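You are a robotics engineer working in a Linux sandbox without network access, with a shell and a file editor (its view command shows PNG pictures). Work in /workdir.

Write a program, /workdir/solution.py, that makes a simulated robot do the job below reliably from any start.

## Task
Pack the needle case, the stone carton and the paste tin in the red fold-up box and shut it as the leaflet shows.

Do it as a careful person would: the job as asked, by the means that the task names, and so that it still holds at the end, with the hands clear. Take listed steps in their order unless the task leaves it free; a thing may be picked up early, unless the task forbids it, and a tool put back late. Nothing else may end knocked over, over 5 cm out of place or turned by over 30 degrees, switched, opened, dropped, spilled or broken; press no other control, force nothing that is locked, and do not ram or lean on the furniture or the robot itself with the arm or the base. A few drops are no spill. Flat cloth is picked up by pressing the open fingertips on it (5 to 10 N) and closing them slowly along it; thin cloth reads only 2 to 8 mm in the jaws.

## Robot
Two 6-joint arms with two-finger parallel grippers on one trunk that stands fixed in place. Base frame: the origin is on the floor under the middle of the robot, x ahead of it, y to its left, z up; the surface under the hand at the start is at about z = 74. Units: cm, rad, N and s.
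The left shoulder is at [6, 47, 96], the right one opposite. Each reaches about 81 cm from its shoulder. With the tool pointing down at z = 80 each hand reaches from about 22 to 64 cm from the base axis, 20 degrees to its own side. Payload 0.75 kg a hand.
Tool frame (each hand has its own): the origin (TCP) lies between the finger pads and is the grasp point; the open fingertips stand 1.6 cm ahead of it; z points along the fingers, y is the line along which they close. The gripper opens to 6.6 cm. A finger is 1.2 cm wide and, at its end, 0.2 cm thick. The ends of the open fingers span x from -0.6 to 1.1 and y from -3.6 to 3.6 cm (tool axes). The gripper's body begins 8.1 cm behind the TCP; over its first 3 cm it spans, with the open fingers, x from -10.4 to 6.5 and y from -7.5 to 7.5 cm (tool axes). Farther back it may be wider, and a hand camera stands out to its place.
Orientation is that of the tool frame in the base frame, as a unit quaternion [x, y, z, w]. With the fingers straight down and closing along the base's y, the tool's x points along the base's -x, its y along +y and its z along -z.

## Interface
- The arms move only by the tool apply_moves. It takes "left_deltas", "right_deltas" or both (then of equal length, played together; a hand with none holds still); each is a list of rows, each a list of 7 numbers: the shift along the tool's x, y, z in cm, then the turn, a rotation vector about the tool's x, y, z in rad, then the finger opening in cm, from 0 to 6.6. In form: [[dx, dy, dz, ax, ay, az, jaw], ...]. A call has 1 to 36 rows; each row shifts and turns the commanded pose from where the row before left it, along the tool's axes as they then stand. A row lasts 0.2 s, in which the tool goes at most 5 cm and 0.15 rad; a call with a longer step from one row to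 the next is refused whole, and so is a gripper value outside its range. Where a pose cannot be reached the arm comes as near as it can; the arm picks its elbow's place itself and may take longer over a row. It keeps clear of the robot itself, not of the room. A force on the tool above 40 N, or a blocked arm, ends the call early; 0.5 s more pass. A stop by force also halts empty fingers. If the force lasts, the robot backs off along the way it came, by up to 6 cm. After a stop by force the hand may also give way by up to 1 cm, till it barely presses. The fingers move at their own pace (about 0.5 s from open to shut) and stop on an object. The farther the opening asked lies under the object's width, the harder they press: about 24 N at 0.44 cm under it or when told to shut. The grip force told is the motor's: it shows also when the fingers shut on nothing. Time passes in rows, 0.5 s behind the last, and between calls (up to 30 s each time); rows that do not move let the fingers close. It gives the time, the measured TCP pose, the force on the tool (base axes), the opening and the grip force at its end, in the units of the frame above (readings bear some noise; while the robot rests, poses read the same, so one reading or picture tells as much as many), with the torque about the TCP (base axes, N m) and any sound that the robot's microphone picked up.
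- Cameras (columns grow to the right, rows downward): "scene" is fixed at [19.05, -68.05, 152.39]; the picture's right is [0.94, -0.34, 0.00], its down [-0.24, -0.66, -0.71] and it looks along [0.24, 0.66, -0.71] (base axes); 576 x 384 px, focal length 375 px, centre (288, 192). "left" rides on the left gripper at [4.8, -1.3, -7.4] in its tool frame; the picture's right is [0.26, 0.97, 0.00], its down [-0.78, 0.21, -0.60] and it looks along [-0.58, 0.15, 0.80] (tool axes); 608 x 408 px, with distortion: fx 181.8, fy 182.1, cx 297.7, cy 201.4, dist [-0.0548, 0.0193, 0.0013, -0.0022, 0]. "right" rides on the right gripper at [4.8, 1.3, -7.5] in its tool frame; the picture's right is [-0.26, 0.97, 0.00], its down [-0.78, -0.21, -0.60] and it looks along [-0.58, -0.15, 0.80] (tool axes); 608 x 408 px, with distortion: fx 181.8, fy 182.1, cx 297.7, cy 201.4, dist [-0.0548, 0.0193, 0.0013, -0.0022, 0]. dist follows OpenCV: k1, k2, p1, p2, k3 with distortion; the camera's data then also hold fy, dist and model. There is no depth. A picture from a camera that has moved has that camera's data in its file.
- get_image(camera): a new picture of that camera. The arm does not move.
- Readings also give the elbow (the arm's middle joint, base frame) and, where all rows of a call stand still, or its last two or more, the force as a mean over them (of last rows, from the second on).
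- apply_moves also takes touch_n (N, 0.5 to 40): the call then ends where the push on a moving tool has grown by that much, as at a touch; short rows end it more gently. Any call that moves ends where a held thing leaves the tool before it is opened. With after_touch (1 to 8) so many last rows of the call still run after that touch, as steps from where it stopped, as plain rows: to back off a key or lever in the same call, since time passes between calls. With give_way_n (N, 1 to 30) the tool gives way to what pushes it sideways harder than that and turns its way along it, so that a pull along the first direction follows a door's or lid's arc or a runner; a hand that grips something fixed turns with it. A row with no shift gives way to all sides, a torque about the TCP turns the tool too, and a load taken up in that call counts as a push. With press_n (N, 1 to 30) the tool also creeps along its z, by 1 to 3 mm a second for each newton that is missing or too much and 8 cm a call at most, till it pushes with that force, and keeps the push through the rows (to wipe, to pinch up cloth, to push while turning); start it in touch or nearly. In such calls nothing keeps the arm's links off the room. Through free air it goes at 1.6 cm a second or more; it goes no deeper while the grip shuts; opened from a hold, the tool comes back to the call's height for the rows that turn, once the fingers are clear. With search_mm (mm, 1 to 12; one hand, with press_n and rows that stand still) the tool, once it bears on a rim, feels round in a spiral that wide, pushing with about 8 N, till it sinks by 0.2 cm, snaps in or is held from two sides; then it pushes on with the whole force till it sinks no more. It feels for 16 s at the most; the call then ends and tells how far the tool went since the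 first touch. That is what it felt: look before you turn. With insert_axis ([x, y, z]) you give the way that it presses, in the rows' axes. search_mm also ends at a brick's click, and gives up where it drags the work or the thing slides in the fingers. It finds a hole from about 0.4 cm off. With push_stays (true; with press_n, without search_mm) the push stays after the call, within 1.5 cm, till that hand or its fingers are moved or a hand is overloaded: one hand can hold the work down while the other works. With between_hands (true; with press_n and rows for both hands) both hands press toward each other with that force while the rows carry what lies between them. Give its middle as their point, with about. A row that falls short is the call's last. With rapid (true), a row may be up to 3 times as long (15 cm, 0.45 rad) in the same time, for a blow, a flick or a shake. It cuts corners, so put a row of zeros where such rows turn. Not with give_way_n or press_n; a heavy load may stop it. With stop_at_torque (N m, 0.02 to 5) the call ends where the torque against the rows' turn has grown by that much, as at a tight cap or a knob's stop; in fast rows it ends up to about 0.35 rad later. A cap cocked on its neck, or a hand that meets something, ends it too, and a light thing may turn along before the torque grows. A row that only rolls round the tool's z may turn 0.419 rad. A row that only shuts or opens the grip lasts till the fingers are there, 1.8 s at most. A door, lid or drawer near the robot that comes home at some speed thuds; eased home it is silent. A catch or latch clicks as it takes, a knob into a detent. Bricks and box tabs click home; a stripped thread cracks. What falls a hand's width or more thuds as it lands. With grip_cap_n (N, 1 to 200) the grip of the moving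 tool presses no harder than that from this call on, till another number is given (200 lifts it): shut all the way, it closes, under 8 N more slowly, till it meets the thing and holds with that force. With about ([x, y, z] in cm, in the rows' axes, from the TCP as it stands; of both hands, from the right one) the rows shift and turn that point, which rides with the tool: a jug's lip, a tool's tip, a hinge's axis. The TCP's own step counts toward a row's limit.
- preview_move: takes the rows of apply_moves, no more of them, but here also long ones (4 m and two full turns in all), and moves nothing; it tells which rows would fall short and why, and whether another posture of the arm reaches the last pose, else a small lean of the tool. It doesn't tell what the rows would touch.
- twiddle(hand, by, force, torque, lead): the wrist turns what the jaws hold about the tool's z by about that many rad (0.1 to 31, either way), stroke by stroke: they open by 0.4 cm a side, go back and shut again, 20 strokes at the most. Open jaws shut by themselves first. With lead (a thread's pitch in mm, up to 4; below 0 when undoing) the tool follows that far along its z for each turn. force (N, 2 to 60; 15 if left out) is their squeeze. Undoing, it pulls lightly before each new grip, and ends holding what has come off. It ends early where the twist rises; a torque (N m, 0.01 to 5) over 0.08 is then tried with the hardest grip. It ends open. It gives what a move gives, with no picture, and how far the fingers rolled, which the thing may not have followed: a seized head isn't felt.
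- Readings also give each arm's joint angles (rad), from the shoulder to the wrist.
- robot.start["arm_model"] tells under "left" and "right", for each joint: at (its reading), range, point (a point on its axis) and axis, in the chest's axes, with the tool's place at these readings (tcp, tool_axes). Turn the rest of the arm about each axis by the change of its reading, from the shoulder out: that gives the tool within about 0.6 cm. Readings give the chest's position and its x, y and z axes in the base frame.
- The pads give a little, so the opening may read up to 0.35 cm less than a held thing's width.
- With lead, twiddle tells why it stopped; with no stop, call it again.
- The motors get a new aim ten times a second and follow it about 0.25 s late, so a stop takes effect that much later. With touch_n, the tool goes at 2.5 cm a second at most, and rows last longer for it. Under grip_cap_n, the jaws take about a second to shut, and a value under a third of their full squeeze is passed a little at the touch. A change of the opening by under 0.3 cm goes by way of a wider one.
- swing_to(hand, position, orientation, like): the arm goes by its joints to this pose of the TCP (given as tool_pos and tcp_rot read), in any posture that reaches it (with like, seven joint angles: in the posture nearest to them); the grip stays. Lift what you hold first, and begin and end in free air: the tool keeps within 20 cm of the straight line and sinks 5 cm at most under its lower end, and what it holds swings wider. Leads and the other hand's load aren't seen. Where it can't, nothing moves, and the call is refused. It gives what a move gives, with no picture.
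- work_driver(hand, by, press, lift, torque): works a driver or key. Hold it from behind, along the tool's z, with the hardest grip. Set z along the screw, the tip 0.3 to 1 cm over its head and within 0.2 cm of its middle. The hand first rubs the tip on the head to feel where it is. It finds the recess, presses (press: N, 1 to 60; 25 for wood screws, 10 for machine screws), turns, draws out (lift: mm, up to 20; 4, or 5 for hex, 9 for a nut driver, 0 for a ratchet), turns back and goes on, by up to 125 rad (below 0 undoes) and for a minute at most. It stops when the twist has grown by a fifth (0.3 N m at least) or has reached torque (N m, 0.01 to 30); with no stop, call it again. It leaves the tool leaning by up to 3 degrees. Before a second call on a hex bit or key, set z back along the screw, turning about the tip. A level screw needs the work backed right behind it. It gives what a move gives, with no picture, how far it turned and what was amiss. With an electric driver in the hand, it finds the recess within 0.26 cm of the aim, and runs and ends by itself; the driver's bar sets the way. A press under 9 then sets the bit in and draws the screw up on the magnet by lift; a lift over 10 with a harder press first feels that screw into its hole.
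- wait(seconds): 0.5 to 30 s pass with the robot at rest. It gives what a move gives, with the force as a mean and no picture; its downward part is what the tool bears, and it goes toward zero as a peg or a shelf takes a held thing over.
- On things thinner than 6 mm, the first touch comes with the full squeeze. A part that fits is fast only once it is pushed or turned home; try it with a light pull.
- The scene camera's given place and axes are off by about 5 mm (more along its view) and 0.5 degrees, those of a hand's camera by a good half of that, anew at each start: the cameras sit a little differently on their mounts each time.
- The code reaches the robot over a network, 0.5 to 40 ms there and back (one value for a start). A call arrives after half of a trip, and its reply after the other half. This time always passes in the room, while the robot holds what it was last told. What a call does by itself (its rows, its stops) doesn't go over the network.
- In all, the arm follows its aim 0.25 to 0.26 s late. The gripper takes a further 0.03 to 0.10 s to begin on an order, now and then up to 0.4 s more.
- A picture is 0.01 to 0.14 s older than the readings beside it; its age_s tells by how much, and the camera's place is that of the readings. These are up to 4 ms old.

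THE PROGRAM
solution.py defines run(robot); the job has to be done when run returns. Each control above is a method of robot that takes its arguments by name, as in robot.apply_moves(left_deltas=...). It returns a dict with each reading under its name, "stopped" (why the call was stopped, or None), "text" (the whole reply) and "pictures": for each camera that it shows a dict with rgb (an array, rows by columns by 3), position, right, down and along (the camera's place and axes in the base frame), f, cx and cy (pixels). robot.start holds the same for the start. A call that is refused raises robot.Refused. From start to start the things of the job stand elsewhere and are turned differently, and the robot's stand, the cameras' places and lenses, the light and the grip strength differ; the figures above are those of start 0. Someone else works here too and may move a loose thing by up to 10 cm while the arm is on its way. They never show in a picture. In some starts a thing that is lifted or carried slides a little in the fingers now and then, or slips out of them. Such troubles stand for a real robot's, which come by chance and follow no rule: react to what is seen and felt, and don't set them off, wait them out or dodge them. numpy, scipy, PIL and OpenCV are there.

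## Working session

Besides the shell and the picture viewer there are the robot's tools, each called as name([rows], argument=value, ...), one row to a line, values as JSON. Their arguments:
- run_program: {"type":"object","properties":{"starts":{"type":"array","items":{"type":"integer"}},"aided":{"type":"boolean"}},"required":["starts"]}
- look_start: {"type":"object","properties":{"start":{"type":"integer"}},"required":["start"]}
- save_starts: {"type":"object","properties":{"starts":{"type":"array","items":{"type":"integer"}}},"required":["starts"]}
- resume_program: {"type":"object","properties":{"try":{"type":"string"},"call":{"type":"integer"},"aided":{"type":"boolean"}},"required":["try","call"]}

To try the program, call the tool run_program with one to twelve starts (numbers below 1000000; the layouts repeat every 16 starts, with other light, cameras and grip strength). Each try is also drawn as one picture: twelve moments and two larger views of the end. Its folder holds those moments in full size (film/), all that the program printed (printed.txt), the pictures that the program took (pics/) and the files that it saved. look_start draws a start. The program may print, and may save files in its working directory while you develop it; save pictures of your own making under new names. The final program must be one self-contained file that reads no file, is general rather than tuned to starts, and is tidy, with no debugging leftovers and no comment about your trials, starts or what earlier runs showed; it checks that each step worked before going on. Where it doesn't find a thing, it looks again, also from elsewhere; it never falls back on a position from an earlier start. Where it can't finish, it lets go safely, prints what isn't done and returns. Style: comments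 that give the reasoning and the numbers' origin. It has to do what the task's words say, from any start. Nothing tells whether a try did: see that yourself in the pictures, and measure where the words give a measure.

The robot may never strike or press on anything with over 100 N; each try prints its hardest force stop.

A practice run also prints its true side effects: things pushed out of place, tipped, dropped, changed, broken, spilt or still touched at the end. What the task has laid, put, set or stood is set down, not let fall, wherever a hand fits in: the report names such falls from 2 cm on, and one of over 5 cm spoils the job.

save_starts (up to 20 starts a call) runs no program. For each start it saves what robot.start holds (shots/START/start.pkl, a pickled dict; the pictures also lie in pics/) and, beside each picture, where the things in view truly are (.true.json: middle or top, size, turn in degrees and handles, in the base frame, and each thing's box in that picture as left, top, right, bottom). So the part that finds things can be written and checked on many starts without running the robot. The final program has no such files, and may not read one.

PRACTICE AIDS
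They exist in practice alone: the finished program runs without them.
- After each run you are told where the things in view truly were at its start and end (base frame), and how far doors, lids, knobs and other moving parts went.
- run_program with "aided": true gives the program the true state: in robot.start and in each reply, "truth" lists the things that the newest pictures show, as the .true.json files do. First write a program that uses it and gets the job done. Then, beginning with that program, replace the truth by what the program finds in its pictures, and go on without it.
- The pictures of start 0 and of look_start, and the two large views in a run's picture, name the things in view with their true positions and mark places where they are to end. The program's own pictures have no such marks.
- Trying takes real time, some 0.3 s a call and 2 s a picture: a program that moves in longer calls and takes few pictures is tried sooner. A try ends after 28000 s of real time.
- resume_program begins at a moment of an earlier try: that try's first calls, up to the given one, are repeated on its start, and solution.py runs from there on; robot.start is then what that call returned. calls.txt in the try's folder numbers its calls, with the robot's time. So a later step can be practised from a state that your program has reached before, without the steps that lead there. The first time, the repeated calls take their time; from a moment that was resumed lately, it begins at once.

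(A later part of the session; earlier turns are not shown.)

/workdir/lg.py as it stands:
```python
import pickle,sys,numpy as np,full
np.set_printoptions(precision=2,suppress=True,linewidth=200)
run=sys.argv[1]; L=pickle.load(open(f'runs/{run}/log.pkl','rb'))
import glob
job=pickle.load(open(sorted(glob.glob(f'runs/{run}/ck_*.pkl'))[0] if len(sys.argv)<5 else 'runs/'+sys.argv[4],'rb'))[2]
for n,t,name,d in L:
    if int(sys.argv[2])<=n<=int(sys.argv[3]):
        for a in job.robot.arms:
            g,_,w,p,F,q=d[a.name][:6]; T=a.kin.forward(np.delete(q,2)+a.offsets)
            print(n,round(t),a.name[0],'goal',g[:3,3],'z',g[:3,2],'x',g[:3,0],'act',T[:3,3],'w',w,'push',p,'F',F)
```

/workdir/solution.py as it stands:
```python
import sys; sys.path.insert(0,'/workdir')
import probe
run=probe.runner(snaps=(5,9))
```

run_program(starts=[16,18,20,27], aided=true)

```text
start 16: the program ran to its end; ended at 972 s after 460 calls; force stops 1, the hardest at 40 N; side effects: none; picture: runs/062_start16/film.png
truly, at the start (base frame, cm): needle case middle [61.8, 35.8, 74.9], turned -69.0 degrees; red fold-up box inside top [47.6, -3.3, 74.3], turned -172.0 degrees; stone carton middle [32.8, -36.1, 75.0], turned 52.0 degrees; paste tin middle [38.5, 33.5, 75.0], turned -27.0 degrees; red fold-up box middle [47.5, -3.1, 74.1], turned -172.0 degrees; red fold-up box right side middle [36.1, -4.7, 74.1], turned to 0.0 degrees (shut 90.0, open 0.0); red fold-up box right back ear middle [37.6, -15.6, 74.1], turned to 0.0 degrees (shut 90.0, open 0.0); red fold-up box right front ear middle [34.5, 6.4, 74.1], turned to -0.0 degrees (shut 90.0, open 0.0); red fold-up box back wall middle [49.1, -14.1, 74.1], turned to -0.0 degrees (shut 90.0, open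 0.0); red fold-up box front wall middle [46.0, 7.8, 74.1], turned to -0.0 degrees (shut 90.0, open 0.0); red fold-up box right lid wing middle [40.1, -26.3, 74.1], turned to 0.0 degrees (shut 90.0, open 0.0); red fold-up box wall top middle [45.6, 10.5, 74.1], turned to -0.0 degrees (shut 90.0, open 0.0); red fold-up box inner wall middle [45.3, 13.2, 74.1], turned to 0.0 degrees (shut 90.0, open 0.0); red fold-up box lid middle [50.5, -24.6, 74.1], turned to 0.0 degrees (shut 90.0, open 0.0); red fold-up box left side middle [59.0, -1.5, 74.1], turned to 0.0 degrees (shut 90.0, open 0.0); red fold-up box left back ear middle [60.5, -12.5, 74.1], turned to 0.0 degrees (shut 90.0, open 0.0)
truly, at the end (base frame, cm): red fold-up box wall top middle [38.5, 12.0, 79.0], turned to 77.6 degrees (shut 90.0, open 0.0); red fold-up box front wall middle [38.5, 12.4, 76.6], turned to 89.6 degrees (shut 90.0, open 0.0); red fold-up box inner wall middle [38.5, 11.7, 76.7], turned to 101.3 degrees (shut 90.0, open 0.0); red fold-up box lid middle [38.6, 3.0, 78.7], turned to 93.9 degrees (shut 90.0, open 0.0); red fold-up box back wall middle [38.7, -5.1, 76.6], turned to 87.9 degrees (shut 90.0, open 0.0); red fold-up box right side middle [29.4, 3.6, 76.6], turned to 89.5 degrees (shut 90.0, open 0.0); red fold-up box right lid wing middle [29.9, 3.2, 76.8], turned to 91.4 degrees (shut 90.0, open 0.0); red fold-up box left side middle [47.8, 3.8, 76.6], turned to 89.5 degrees (shut 90.0, open 0.0)
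truly, parts that move: red fold-up box right side turns from 90 (shut) to 0 (open) degrees: 0 at the start, -0.1 to 151.4 on the way, 89.5 at the end; red fold-up box right back ear turns from 90 (shut) to 0 (open) degrees: 0 at the start, -46.7 to 158.3 on the way, 90.7 at the end; red fold-up box right front ear turns from 90 (shut) to 0 (open) degrees: -0 at the start, -46.7 to 133.3 on the way, 89.6 at the end; red fold-up box back wall turns from 90 (shut) to 0 (open) degrees: -0 at the start, -0.8 to 90.6 on the way, 87.9 at the end; red fold-up box front wall turns from 90 (shut) to 0 (open) degrees: -0 at the start, -0.1 to 90.6 on the way, 89.6 at the end; red fold-up box right lid wing turns from 90 (shut) to 0 (open) degrees: 0 at the start, -0.1 to 160.4 on the way, 91.4 at the end; red fold-up box wall top turns from 90 (shut) to 0 (open) degrees: -0 at the start, -0 to 79.7 on the way, 77.6 at the end; red fold-up box inner wall turns from 90 (shut) to 0 (open) degrees: 0 at the start, 0 to 123.4 on the way, 101.3 at the end
ok

start 18: the program ran to its end; ended at 1013 s after 480 calls; force stops 0; side effects: none; picture: runs/062_start18/film.png
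truly, at the start (base frame, cm): needle case middle [50.4, 40.1, 74.9], turned 136.0 degrees; red fold-up box inside top [39.8, 12.9, 74.3], turned 171.0 degrees; stone carton middle [33.6, -40.3, 75.0], turned 153.0 degrees; paste tin middle [38.1, 39.7, 75.0], turned -34.0 degrees; red fold-up box middle [39.8, 13.1, 74.1], turned 171.0 degrees; red fold-up box back wall middle [38.0, 2.1, 74.1], turned to -0.0 degrees (shut 90.0, open 0.0); red fold-up box lid middle [36.3, -8.3, 74.1], turned to 0.0 degrees (shut 90.0, open 0.0); red fold-up box right lid wing middle [25.8, -6.9, 74.1], turned to 0.0 degrees (shut 90.0, open 0.0); red fold-up box right back ear middle [26.6, 4.1, 74.1], turned to 0.0 degrees (shut 90.0, open 0.0); red fold-up box inner wall middle [42.5, 29.4, 74.1], turned to 0.0 degrees (shut 90.0, open 0.0); red fold-up box left lid wing middle [46.6, -10.3, 74.1], turned to 0.0 degrees (shut 90.0, open 0.0); red fold-up box wall top middle [42.0, 26.7, 74.1], turned to -0.0 degrees (shut 90.0, open 0.0); red fold-up box left back ear middle [49.4, 0.3, 74.1], turned to 0.0 degrees (shut 90.0, open 0.0); red fold-up box lid flap middle [34.6, -18.2, 74.1], turned to 0.0 degrees (shut 90.0, open 0.0); red fold-up box front wall middle [41.6, 24.0, 74.1], turned to -0.0 degrees (shut 90.0, open 0.0); red fold-up box right side middle [28.4, 15.0, 74.1], turned to 0.0 degrees (shut 90.0, open 0.0)
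truly, at the end (base frame, cm): red fold-up box inside top [38.8, 3.7, 74.3], turned -180.0 degrees; red fold-up box middle [38.8, 3.8, 74.1], turned -180.0 degrees; red fold-up box wall top middle [38.7, 12.2, 79.0], turned to 89.2 degrees (shut 90.0, open 0.0); red fold-up box front wall middle [38.7, 12.5, 76.6], turned to 89.4 degrees (shut 90.0, open 0.0); red fold-up box inner wall middle [38.7, 11.8, 76.6], turned to 89.9 degrees (shut 90.0, open 0.0); red fold-up box lid flap middle [38.7, 11.4, 76.4], turned to 85.3 degrees (shut 90.0, open 0.0); red fold-up box lid middle [38.8, 3.1, 78.6], turned to 94.5 degrees (shut 90.0, open 0.0); red fold-up box back wall middle [38.8, -4.9, 76.6], turned to 87.6 degrees (shut 90.0, open 0.0); red fold-up box right side middle [29.6, 3.8, 76.6], turned to 89.6 degrees (shut 90.0, open 0.0); red fold-up box left side middle [48.0, 3.9, 76.6], turned to 89.6 degrees (shut 90.0, open 0.0)
truly, parts that move: red fold-up box back wall turns from 90 (shut) to 0 (open) degrees: -0 at the start, -0.5 to 90.6 on the way, 87.6 at the end; red fold-up box lid turns from 90 (shut) to 0 (open) degrees: 0 at the start, -1.1 to 94.5 on the way, 94.5 at the end; red fold-up box right lid wing turns from 90 (shut) to 0 (open) degrees: 0 at the start, -0.1 to 160 on the way, 92.5 at the end; red fold-up box right back ear turns from 90 (shut) to 0 (open) degrees: 0 at the start, -46.5 to 156 on the way, 89.6 at the end; red fold-up box inner wall turns from 90 (shut) to 0 (open) degrees: 0 at the start, 0 to 122 on the way, 89.9 at the end; red fold-up box left lid wing turns from 90 (shut) to 0 (open) degrees: 0 at the start, -0.1 to 160.2 on the way, 94.5 at the end; red fold-up box wall top turns from 90 (shut) to 0 (open) degrees: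 -0 at the start, -0.1 to 91.6 on the way, 89.2 at the end; red fold-up box left back ear turns from 90 (shut) to 0 (open) degrees: 0 at the start, -32.4 to 155.9 on the way, 89.6 at the end
ok

start 20: the program ran to its end; ended at 1003 s after 478 calls; force stops 0; side effects: none; picture: runs/062_start20/film.png
truly, at the start (base frame, cm): needle case middle [50.1, 46.7, 74.9], turned 2.0 degrees; red fold-up box inside top [42.5, 5.2, 74.3], turned 146.0 degrees; stone carton middle [42.6, -25.7, 75.0], turned -170.0 degrees; paste tin middle [31.7, 26.8, 75.0], turned -32.0 degrees; red fold-up box middle [42.6, 5.3, 74.1], turned 146.0 degrees; red fold-up box right front ear middle [39.3, 21.1, 74.1], turned to -0.0 degrees (shut 90.0, open 0.0); red fold-up box inner wall middle [51.8, 19.0, 74.1], turned to 0.0 degrees (shut 90.0, open 0.0); red fold-up box right back ear middle [26.9, 2.7, 74.1], turned to 0.0 degrees (shut 90.0, open 0.0); red fold-up box wall top middle [50.3, 16.8, 74.1], turned to -0.0 degrees (shut 90.0, open 0.0); red fold-up box back wall middle [36.4, -3.8, 74.1], turned to -0.0 degrees (shut 90.0, open 0.0); red fold-up box right lid wing middle [21.6, -6.9, 74.1], turned to 0.0 degrees (shut 90.0, open 0.0); red fold-up box lid middle [30.5, -12.6, 74.1], turned to 0.0 degrees (shut 90.0, open 0.0); red fold-up box front wall middle [48.8, 14.5, 74.1], turned to -0.0 degrees (shut 90.0, open 0.0); red fold-up box right side middle [33.0, 11.8, 74.1], turned to 0.0 degrees (shut 90.0, open 0.0); red fold-up box left back ear middle [46.0, -10.3, 74.1], turned to 0.0 degrees (shut 90.0, open 0.0); red fold-up box lid flap middle [24.8, -20.9, 74.1], turned to 0.0 degrees (shut 90.0, open 0.0)
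truly, at the end (base frame, cm): red fold-up box middle [38.9, 4.7, 74.1], turned -179.0 degrees; red fold-up box wall top middle [38.8, 13.1, 79.0], turned to 80.3 degrees (shut 90.0, open 0.0); red fold-up box front wall middle [38.8, 13.4, 76.6], turned to 89.5 degrees (shut 90.0, open 0.0); red fold-up box inner wall middle [38.8, 12.7, 76.7], turned to 98.7 degrees (shut 90.0, open 0.0); red fold-up box lid flap middle [38.8, 12.2, 76.5], turned to 85.5 degrees (shut 90.0, open 0.0); red fold-up box lid middle [38.9, 4.0, 78.7], turned to 94.2 degrees (shut 90.0, open 0.0); red fold-up box back wall middle [39.1, -4.1, 76.6], turned to 87.5 degrees (shut 90.0, open 0.0); red fold-up box right side middle [29.8, 4.5, 76.6], turned to 89.5 degrees (shut 90.0, open 0.0); red fold-up box right lid wing middle [30.3, 4.1, 76.8], turned to 92.1 degrees (shut 90.0, open 0.0); red fold-up box left side middle [48.1, 4.9, 76.6], turned to 89.5 degrees (shut 90.0, open 0.0)
truly, parts that move: red fold-up box right front ear turns from 90 (shut) to 0 (open) degrees: -0 at the start, -70.2 to 131.9 on the way, 89.6 at the end; red fold-up box inner wall turns from 90 (shut) to 0 (open) degrees: 0 at the start, 0 to 123.1 on the way, 98.7 at the end; red fold-up box right back ear turns from 90 (shut) to 0 (open) degrees: 0 at the start, -70.1 to 156.5 on the way, 89.5 at the end; red fold-up box wall top turns from 90 (shut) to 0 (open) degrees: -0 at the start, -1.6 to 82.2 on the way, 80.3 at the end; red fold-up box back wall turns from 90 (shut) to 0 (open) degrees: -0 at the start, -0.5 to 90.6 on the way, 87.5 at the end; red fold-up box right lid wing turns from 90 (shut) to 0 (open) degrees: 0 at the start, -0.1 to 156.4 on the way, 92.1 at the end; red fold-up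 box lid turns from 90 (shut) to 0 (open) degrees: 0 at the start, -1.1 to 94.2 on the way, 94.2 at the end; red fold-up box front wall turns from 90 (shut) to 0 (open) degrees: -0 at the start, -0.1 to 90.5 on the way, 89.5 at the end
ok

start 27: the program ran to its end; ended at 1009 s after 467 calls; force stops 0; side effects: none; picture: runs/062_start27/film.png
truly, at the start (base frame, cm): needle case middle [55.8, 33.4, 74.9], turned 68.0 degrees; red fold-up box inside top [37.1, 11.5, 74.3], turned 142.0 degrees; stone carton middle [44.6, -34.3, 75.0], turned -47.0 degrees; paste tin middle [35.0, 42.8, 75.0], turned 132.0 degrees; red fold-up box middle [37.2, 11.6, 74.1], turned 142.0 degrees; red fold-up box right front ear middle [35.1, 27.6, 74.1], turned to -0.0 degrees (shut 90.0, open 0.0); red fold-up box back wall middle [30.3, 2.9, 74.1], turned to -0.0 degrees (shut 90.0, open 0.0); red fold-up box lid middle [23.8, -5.4, 74.1], turned to -0.0 degrees (shut 90.0, open 0.0); red fold-up box wall top middle [45.7, 22.5, 74.1], turned to -0.0 degrees (shut 90.0, open 0.0); red fold-up box right side middle [28.1, 18.8, 74.1], turned to 0.0 degrees (shut 90.0, open 0.0); red fold-up box inner wall middle [47.4, 24.6, 74.1], turned to -0.0 degrees (shut 90.0, open 0.0); red fold-up box left back ear middle [39.4, -4.2, 74.1], turned to 0.0 degrees (shut 90.0, open 0.0); red fold-up box front wall middle [44.0, 20.3, 74.1], turned to -0.0 degrees (shut 90.0, open 0.0); red fold-up box left lid wing middle [31.9, -12.2, 74.1], turned to 0.0 degrees (shut 90.0, open 0.0); red fold-up box right back ear middle [21.3, 10.1, 74.1], turned to 0.0 degrees (shut 90.0, open 0.0); red fold-up box right lid wing middle [15.3, 0.9, 74.1], turned to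 0.0 degrees (shut 90.0, open 0.0)
truly, at the end (base frame, cm): red fold-up box middle [38.2, 4.2, 74.1], turned 180.0 degrees; red fold-up box wall top middle [38.2, 12.6, 79.0], turned to 82.9 degrees (shut 90.0, open 0.0); red fold-up box front wall middle [38.2, 12.9, 76.6], turned to 89.4 degrees (shut 90.0, open 0.0); red fold-up box inner wall middle [38.2, 12.2, 76.7], turned to 96.2 degrees (shut 90.0, open 0.0); red fold-up box lid flap middle [38.2, 11.8, 76.5], turned to 85.5 degrees (shut 90.0, open 0.0); red fold-up box lid middle [38.2, 3.5, 78.7], turned to 94.2 degrees (shut 90.0, open 0.0); red fold-up box back wall middle [38.1, -4.5, 76.6], turned to 87.6 degrees (shut 90.0, open 0.0); red fold-up box right side middle [29.0, 4.3, 76.6], turned to 89.5 degrees (shut 90.0, open 0.0); red fold-up box right lid wing middle [29.5, 3.8, 76.8], turned to 90.9 degrees (shut 90.0, open 0.0); red fold-up box left side middle [47.3, 4.2, 76.6], turned to 89.5 degrees (shut 90.0, open 0.0)
truly, parts that move: red fold-up box right front ear turns from 90 (shut) to 0 (open) degrees: -0 at the start, -71.3 to 129.4 on the way, 89.6 at the end; red fold-up box back wall turns from 90 (shut) to 0 (open) degrees: -0 at the start, -0.1 to 90.6 on the way, 87.6 at the end; red fold-up box lid turns from 90 (shut) to 0 (open) degrees: -0 at the start, -1.4 to 94.3 on the way, 94.2 at the end; red fold-up box wall top turns from 90 (shut) to 0 (open) degrees: -0 at the start, -0 to 85.5 on the way, 82.9 at the end; red fold-up box right side turns from 90 (shut) to 0 (open) degrees: 0 at the start, 0 to 158.6 on the way, 89.5 at the end; red fold-up box inner wall turns from 90 (shut) to 0 (open) degrees: -0 at the start, -0 to 123.1 on the way, 96.2 at the end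; red fold-up box left back ear turns from 90 (shut) to 0 (open) degrees: 0 at the start, -40.7 to 157.6 on the way, 89.6 at the end; red fold-up box front wall turns from 90 (shut) to 0 (open) degrees: -0 at the start, -0.1 to 90.6 on the way, 89.4 at the end
ok
```

```bash
cd /workdir; python3 sl.py 062; for s in 16 20; do sed -n '/STAGE 5/,/STAGE 6/p' runs/062_start$s/log.txt | grep "snap\|heard" | cut -c1-100| tail -8; done
```

```text
== 062_start16
0 calibration [ 47.71 -2.44 188.14] [[ 0.89 0.19 -0.2 -4.21 0.73 -2.13 -0.11 -0.31 0.19 -0.17 0.05 -0.03]
0 foot 66.5
0 ITEM #45 needle [ 61.8 36.3 114.1] 0.61 err 0.0 0.5 3 z 0.9 tilt 0
2 [79 t=129] ['stopped in row 2 (right hand): the force on the tool passed its limit at 40 N (the readings are from after the stop); the commande']
4 NOT DONE lift_edge () <- LOOK #214 t=468 votes 183/3 at [ 38. 0.8 180.3] err 0.1 0.7 0 |
5 travel [-1.9 0.3] [-0.7 1.5 1.5]
9 LOOK #457 t=964 votes 401/6 flap 70(86)
9 END #460 t=972 real 942
tops 14.0 14.4 | 15.0 14.9 | 2.3 3.4 | 3.8 3.1 | 13.0 13.9 | 13.4 13.1 lows -0.06 -0.03 0.01 0.01 0.19 0.12 err x 0.1..0.4 y 0.4..0.7
== 062_start18
0 calibration [ 39.27 13.15 170.9 ] [[-1.08 -0.24 0.31 1.91 2.05 -4.37 0.06 -0.22 -0.32 -0.63 0.11 0.09]
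0 foot 53.5
4 NOT DONE lift_edge () <- LOOK #216 t=482 votes 184/3 at [ 38.3 0.5 181.3] err -0.4 0.1 0 |
5 travel [-2. 0.3] [-0.8 1.5 1.5]
9 LOOK #477 t=1005 votes 363/2 flap 70(85)
9 END #480 t=1013 real 976
tops 13.8 14.4 | 15.4 15.3 | 4.2 2.7 | 4.0 2.9 | 13.5 14.3 | 13.5 13.4 lows -0.07 0.18 -0.02 0.02 -0.06 0.12 err x -0.6..-0.3 y -0.1..0.3
== 062_start20
0 calibration [ 42.34 5.07 145.56] [[ 0.12 -0.21 0.03 1.1 0.04 -1.02 -0.09 -0.41 0.16 -0.12 -0.24 -0.23]
0 foot 57.5
0 ITEM #45 needle [50.1 46.5 8.1] 0.86 err -0.0 -0.2 6 z 0.9 tilt 0
0 ITEM #49 needle [ 50.1 46.5 188.1] 0.86 err -0.0 -0.2 6 z 0.9 tilt 0
0 ITEM #53 stone [ 42.1 -26.6 189.5] 0.61 ON SIDE err -0.5 -0.9 -1 z 1.0 tilt 0
4 NOT DONE lift_edge () <- LOOK #230 t=491 votes 189/2 at [ 37.4 0.6 182.3] err -0.3 -0.3 -1 | inner -0(3) top 3(-2)
4 LOOK #273 t=590 votes 292/9 top 15(2)
5 LOOK #289 t=619 votes 91/8 top 15(2)
5 travel [-1.7 0.3] [-0.3 1.5 1.5]
9 LOOK #475 t=995 votes 370/2 flap 70(86)
9 END #478 t=1003 real 958
tops 13.9 14.3 | 15.3 15.1 | 4.3 2.8 | 4.1 2.8 | 13.4 14.1 | 13.9 13.4 lows 0.13 0.01 0.13 0.08 -0.08 0.13 err x -0.4..-0.1 y -0.4..-0.1
== 062_start27
0 calibration [ 37.44 11.84 142.12] [[ 0.3 -0.22 0.18 -1.46 -0.42 0.51 -0.61 -0.23 0.2 0.04 0.05 -0.24]
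0 foot 64.5
2 [63 t=108] ["right hand out of reach, approached as far as the arm can: row 9 (row 9: the arm would meet the robot's body; short by 0.5 cm and "]
2 [64 t=108] ["right hand out of reach, approached as far as the arm can: row 1 (row 1: the arm would meet the robot's body; short by 0.5 cm and "]
2 [65 t=109] ["right hand out of reach, approached as far as the arm can: row 1 (row 1: the arm would meet the robot's body; short by 0.4 cm and "]
4 NOT DONE lift_edge () <- LOOK #218 t=491 votes 174/2 at [ 38.6 1. 182. ] err 0.3 0.2 1 | inner 1(4)
5 travel [-2.1 0.3] [-0.9 1.5 1.5]
9 LOOK #464 t=1001 votes 405/8 flap 70(86)
9 END #467 t=1009 real 970
tops 14.8 14.9 | 14.8 14.9 | 4.1 2.9 | 3.0 3.2 | 13.1 13.7 | 13.5 13.3 lows 0.11 0.08 0.08 0.09 -0.01 -0.07 err x -0.2..0.5 y -0.0..0.4
     snap up #278 s+=82 be+=89 fe+=88 front=81 top=12 s-=81 fe-=88
     snap over #280 s+=84 front=89 top=24 inner=111 s-=84
     snap home #285 s+=88 fe+=90 top=56 inner=121 s-=88 fe-=90
     snap jaw 0 #292 top=71 inner=109
     snap jaw 1.3 #294 top=75 inner=104
     snap jaw 0 #296 
     snap jaw 1.5 #298 top=79 inner=100
   [299 t=641] ['heard: click, click']
     snap up #293 fe+=89 front=86 s-=81 fe-=89
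     snap over #295 inner=110 top=16 front=90 s-=83
     snap home #301 inner=120 top=51 s+=88 s-=88
     snap jaw 0 #310 inner=108 top=72
     snap jaw 1.3 #312 inner=103 top=76
     snap jaw 0 #314 
   [315 t=661] ['heard: click, click']
     snap jaw 1.5 #316 inner=100 top=80
```

```bash
cd /workdir && python3 - <<'E'
import re,glob,numpy as np
for f in sorted(glob.glob('runs/06[02]*/log.txt')):
    first={};out=[]
    for l in open(f):
        m=re.match(r'\s+ITEM #(\d+) (\w+)\s+\[\s*(\S+)\s+(\S+)\s+(\S+)\s*\] (\S+)',l)
        if m:
            p=np.array([float(m[3]),float(m[4])])
            if m[2] in first and np.linalg.norm(p-first[m[2]])>1.2: out.append('%s#%s:%.0f'%(m[2][:3],m[1],np.linalg.norm(p-first[m[2]])))
            first[m[2]]=p
    print(f[5:16],*out, '| slips',sum('left the tool' in l for l in open(f)), re.findall(r'lid \d+\(\d+\)|back \d+\(\d+\)',[l for l in open(f) if 'LOOK' in l][-1]))
E
python3 lg.py 062_start16 74 81 | cut -c1-200; grep -A12 "STAGE 9" runs/062_start16/log.txt | cut -c1-110
```

```text
060_start17 nee#43:10 pas#54:9 | slips 0 []
060_start25 nee#404:38 sto#414:44 pas#431:7 pas#441:29 | slips 2 ['lid 88(94)', 'back 89(88)']
062_start16 sto#57:4 pas#61:5 pas#64:1 pas#73:14 nee#389:38 sto#399:39 pas#411:37 | slips 2 ['lid 89(94)']
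062_start18 pas#56:3 nee#404:38 sto#419:40 pas#431:37 | slips 2 ['lid 89(94)']
062_start20 sto#64:11 pas#76:13 nee#409:44 sto#419:37 pas#429:34 | slips 3 ['lid 89(94)']
062_start27 sto#49:6 sto#52:2 sto#61:5 nee#390:33 sto#405:40 pas#419:37 | slips 4 ['lid 90(94)']
74 118 l goal [47.57 -1.2  85.12] z [-0.   -0.37 -0.93] x [-0.    0.93 -0.37] act [47.25 -1.4  84.94] w 6.58 push [0. 0. 0.] F [-13.7, 12.4, -0.5]
74 118 r goal [ 50.83 -24.12  85.03] z [-0.    0.17 -0.98] x [ 0.   -0.98 -0.17] act [ 50.84 -24.04  84.97] w 6.6 push [0. 0. 0.] F [-7.3, -4.0, 0.2]
75 121 l goal [47.57 -1.2  76.27] z [ 0.   -0.37 -0.93] x [ 0.    0.93 -0.37] act [47.22 -1.37 76.13] w 0.0 push [  0.   0. -14.] F [9.2, -10.1, 18.5]
75 121 r goal [ 50.83 -24.12  76.18] z [ 0.    0.17 -0.98] x [ 0.   -0.98 -0.17] act [ 50.64 -23.99  76.21] w 0.0 push [  0.   0. -14.] F [4.0, 3.2, 23.0]
76 126 l goal [40.47  8.25 76.27] z [ 0.   -0.37 -0.93] x [ 0.    0.93 -0.37] act [40.2   8.7  76.17] w 0.0 push [ -3.   4. -14.] F [8.3, -6.9, 7.3]
76 126 r goal [ 40.47 -14.9   76.18] z [ 0.    0.17 -0.98] x [ 0.   -0.98 -0.17] act [ 40.48 -15.37  76.1 ] w 0.0 push [ -3.73   3.32 -14.  ] F [7.1, 0.1, 6.7]
77 127 l goal [40.19  7.9  76.27] z [ 0.   -0.37 -0.93] x [ 0.    0.93 -0.37] act [40.1   8.72 76.18] w 0.0 push [ -3.   4. -14.] F [5.0, 0.7, 11.1]
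77 127 r goal [ 40.02 -14.06  76.18] z [ 0.    0.17 -0.98] x [ 0.   -0.98 -0.17] act [ 40.41 -15.02  76.08] w 0.0 push [ -3.73   3.32 -14.  ] F [-3.7, -16.6, 21.7]
78 128 l goal [40.    7.51 76.27] z [ 0.   -0.37 -0.93] x [ 0.    0.93 -0.37] act [40.1   8.72 76.09] w 0.0 push [ -3.   4. -14.] F [-7.9, 19.6, 25.5]
78 128 r goal [ 39.65 -13.56  76.18] z [ 0.    0.17 -0.98] x [ 0.   -0.98 -0.17] act [ 40.41 -15.01  76.02] w 0.0 push [ -3.73   3.32 -14.  ] F [-3.2, -20.7, 23.7]
79 129 l goal [39.82  7.11 76.27] z [ 0.   -0.37 -0.93] x [ 0.    0.93 -0.37] act [40.15  8.54 76.16] w 0.0 push [ -3.   4. -14.] F [3.5, -2.9, 5.3]
79 129 r goal [ 39.27 -13.06  76.18] z [ 0.    0.17 -0.98] x [ 0.   -0.98 -0.17] act [ 40.26 -14.7   76.09] w 0.0 push [ -3.73   3.32 -14.  ] F [-3.1, -1.2, 0.5]
80 132 l goal [40.15  8.54 86.16] z [-0.01 -0.35 -0.94] x [-0.01  0.94 -0.35] act [40.23  8.71 85.87] w 0.0 push [0. 0. 0.] F [-0.8, 1.4, -4.7]
80 132 r goal [ 40.26 -14.7   86.09] z [-0.    0.15 -0.99] x [-0.01 -0.99 -0.15] act [ 40.36 -14.6   85.98] w 0.0 push [0. 0. 0.] F [-1.0, -1.0, -4.5]
STAGE 9 shut the lid #433 t=919 real 902
     snap raised #437 back=91 w+=92 lid=21
    . low [-0.09  0.11  4.08] w 6.6 F [ 7. -3.  3.] tilt 0
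     snap low #440 be+=92 lid=64
     snap at flap #443 lid=71
     snap pushed #445 lid=75 flap=116
     snap entered #447 lid=82 flap=104
    . shut [-3.09 -0.18  4.99] w 0.0 F [-1. -1.  2.] tilt 0
     snap shut #451 back=89 lid=93 flap=87
  LOOK #457 t=964 votes 401/6 at [ 38.9   4.3 180.8] err 0.3 0.6 -0 | top 83(78) inner 94(101) lid 89(94) flap
CHECKPOINT 10 call 457
END #460 t=972 real 942
```

```bash
cd /workdir && ls && wc -l src/*.py && cat go.sh && cat build.py
```

```text
__pycache__
an1.py
an2.py
an3.py
an4.py
an5.py
an6.py
an7.py
build.py
cal15.pkl
clean.py
d1.txt
d2.txt
dry.py
ed.py
feet.pkl
full.py
go.sh
lg.py
lib
mont.py
pics
probe.py
rect.py
runs
shots
sl.py
sl.sh
slack.py
solution.py
src
start0
t1.py
t2.py
t3.py
t4.py
t5.py
ti.py
tops.py
v
  124 src/1_geometry.py
   67 src/2_pictures.py
  291 src/3_box.py
  309 src/4_arms.py
  156 src/5_calibration.py
  210 src/6_items.py
  421 src/7_folds.py
  324 src/8_job.py
 1902 total
#!/bin/bash
# go.sh 'runner args' : build and write the development solution.py
cd /workdir && python3 build.py && python3 -c "import full" && printf "import sys; sys.path.insert(0,'/workdir')\nimport probe\nrun=probe.runner($1)\n" > solution.py
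"""python3 build.py -> full.py (with dev lines) and clean.py (without)."""
import glob
text = "\n\n".join(open(f).read() for f in sorted(glob.glob("/workdir/src/*.py")))
open("/workdir/full.py", "w").write(text.replace("import re\n", "import re\nimport probe as dev\n", 1))
open("/workdir/clean.py", "w").write("".join(l for l in text.splitlines(True) if not l.rstrip().endswith("# dev")))
for n, l in enumerate(open("/workdir/clean.py"), 1):
    if len(l) > 121: print("long line", n, l[:60])
```

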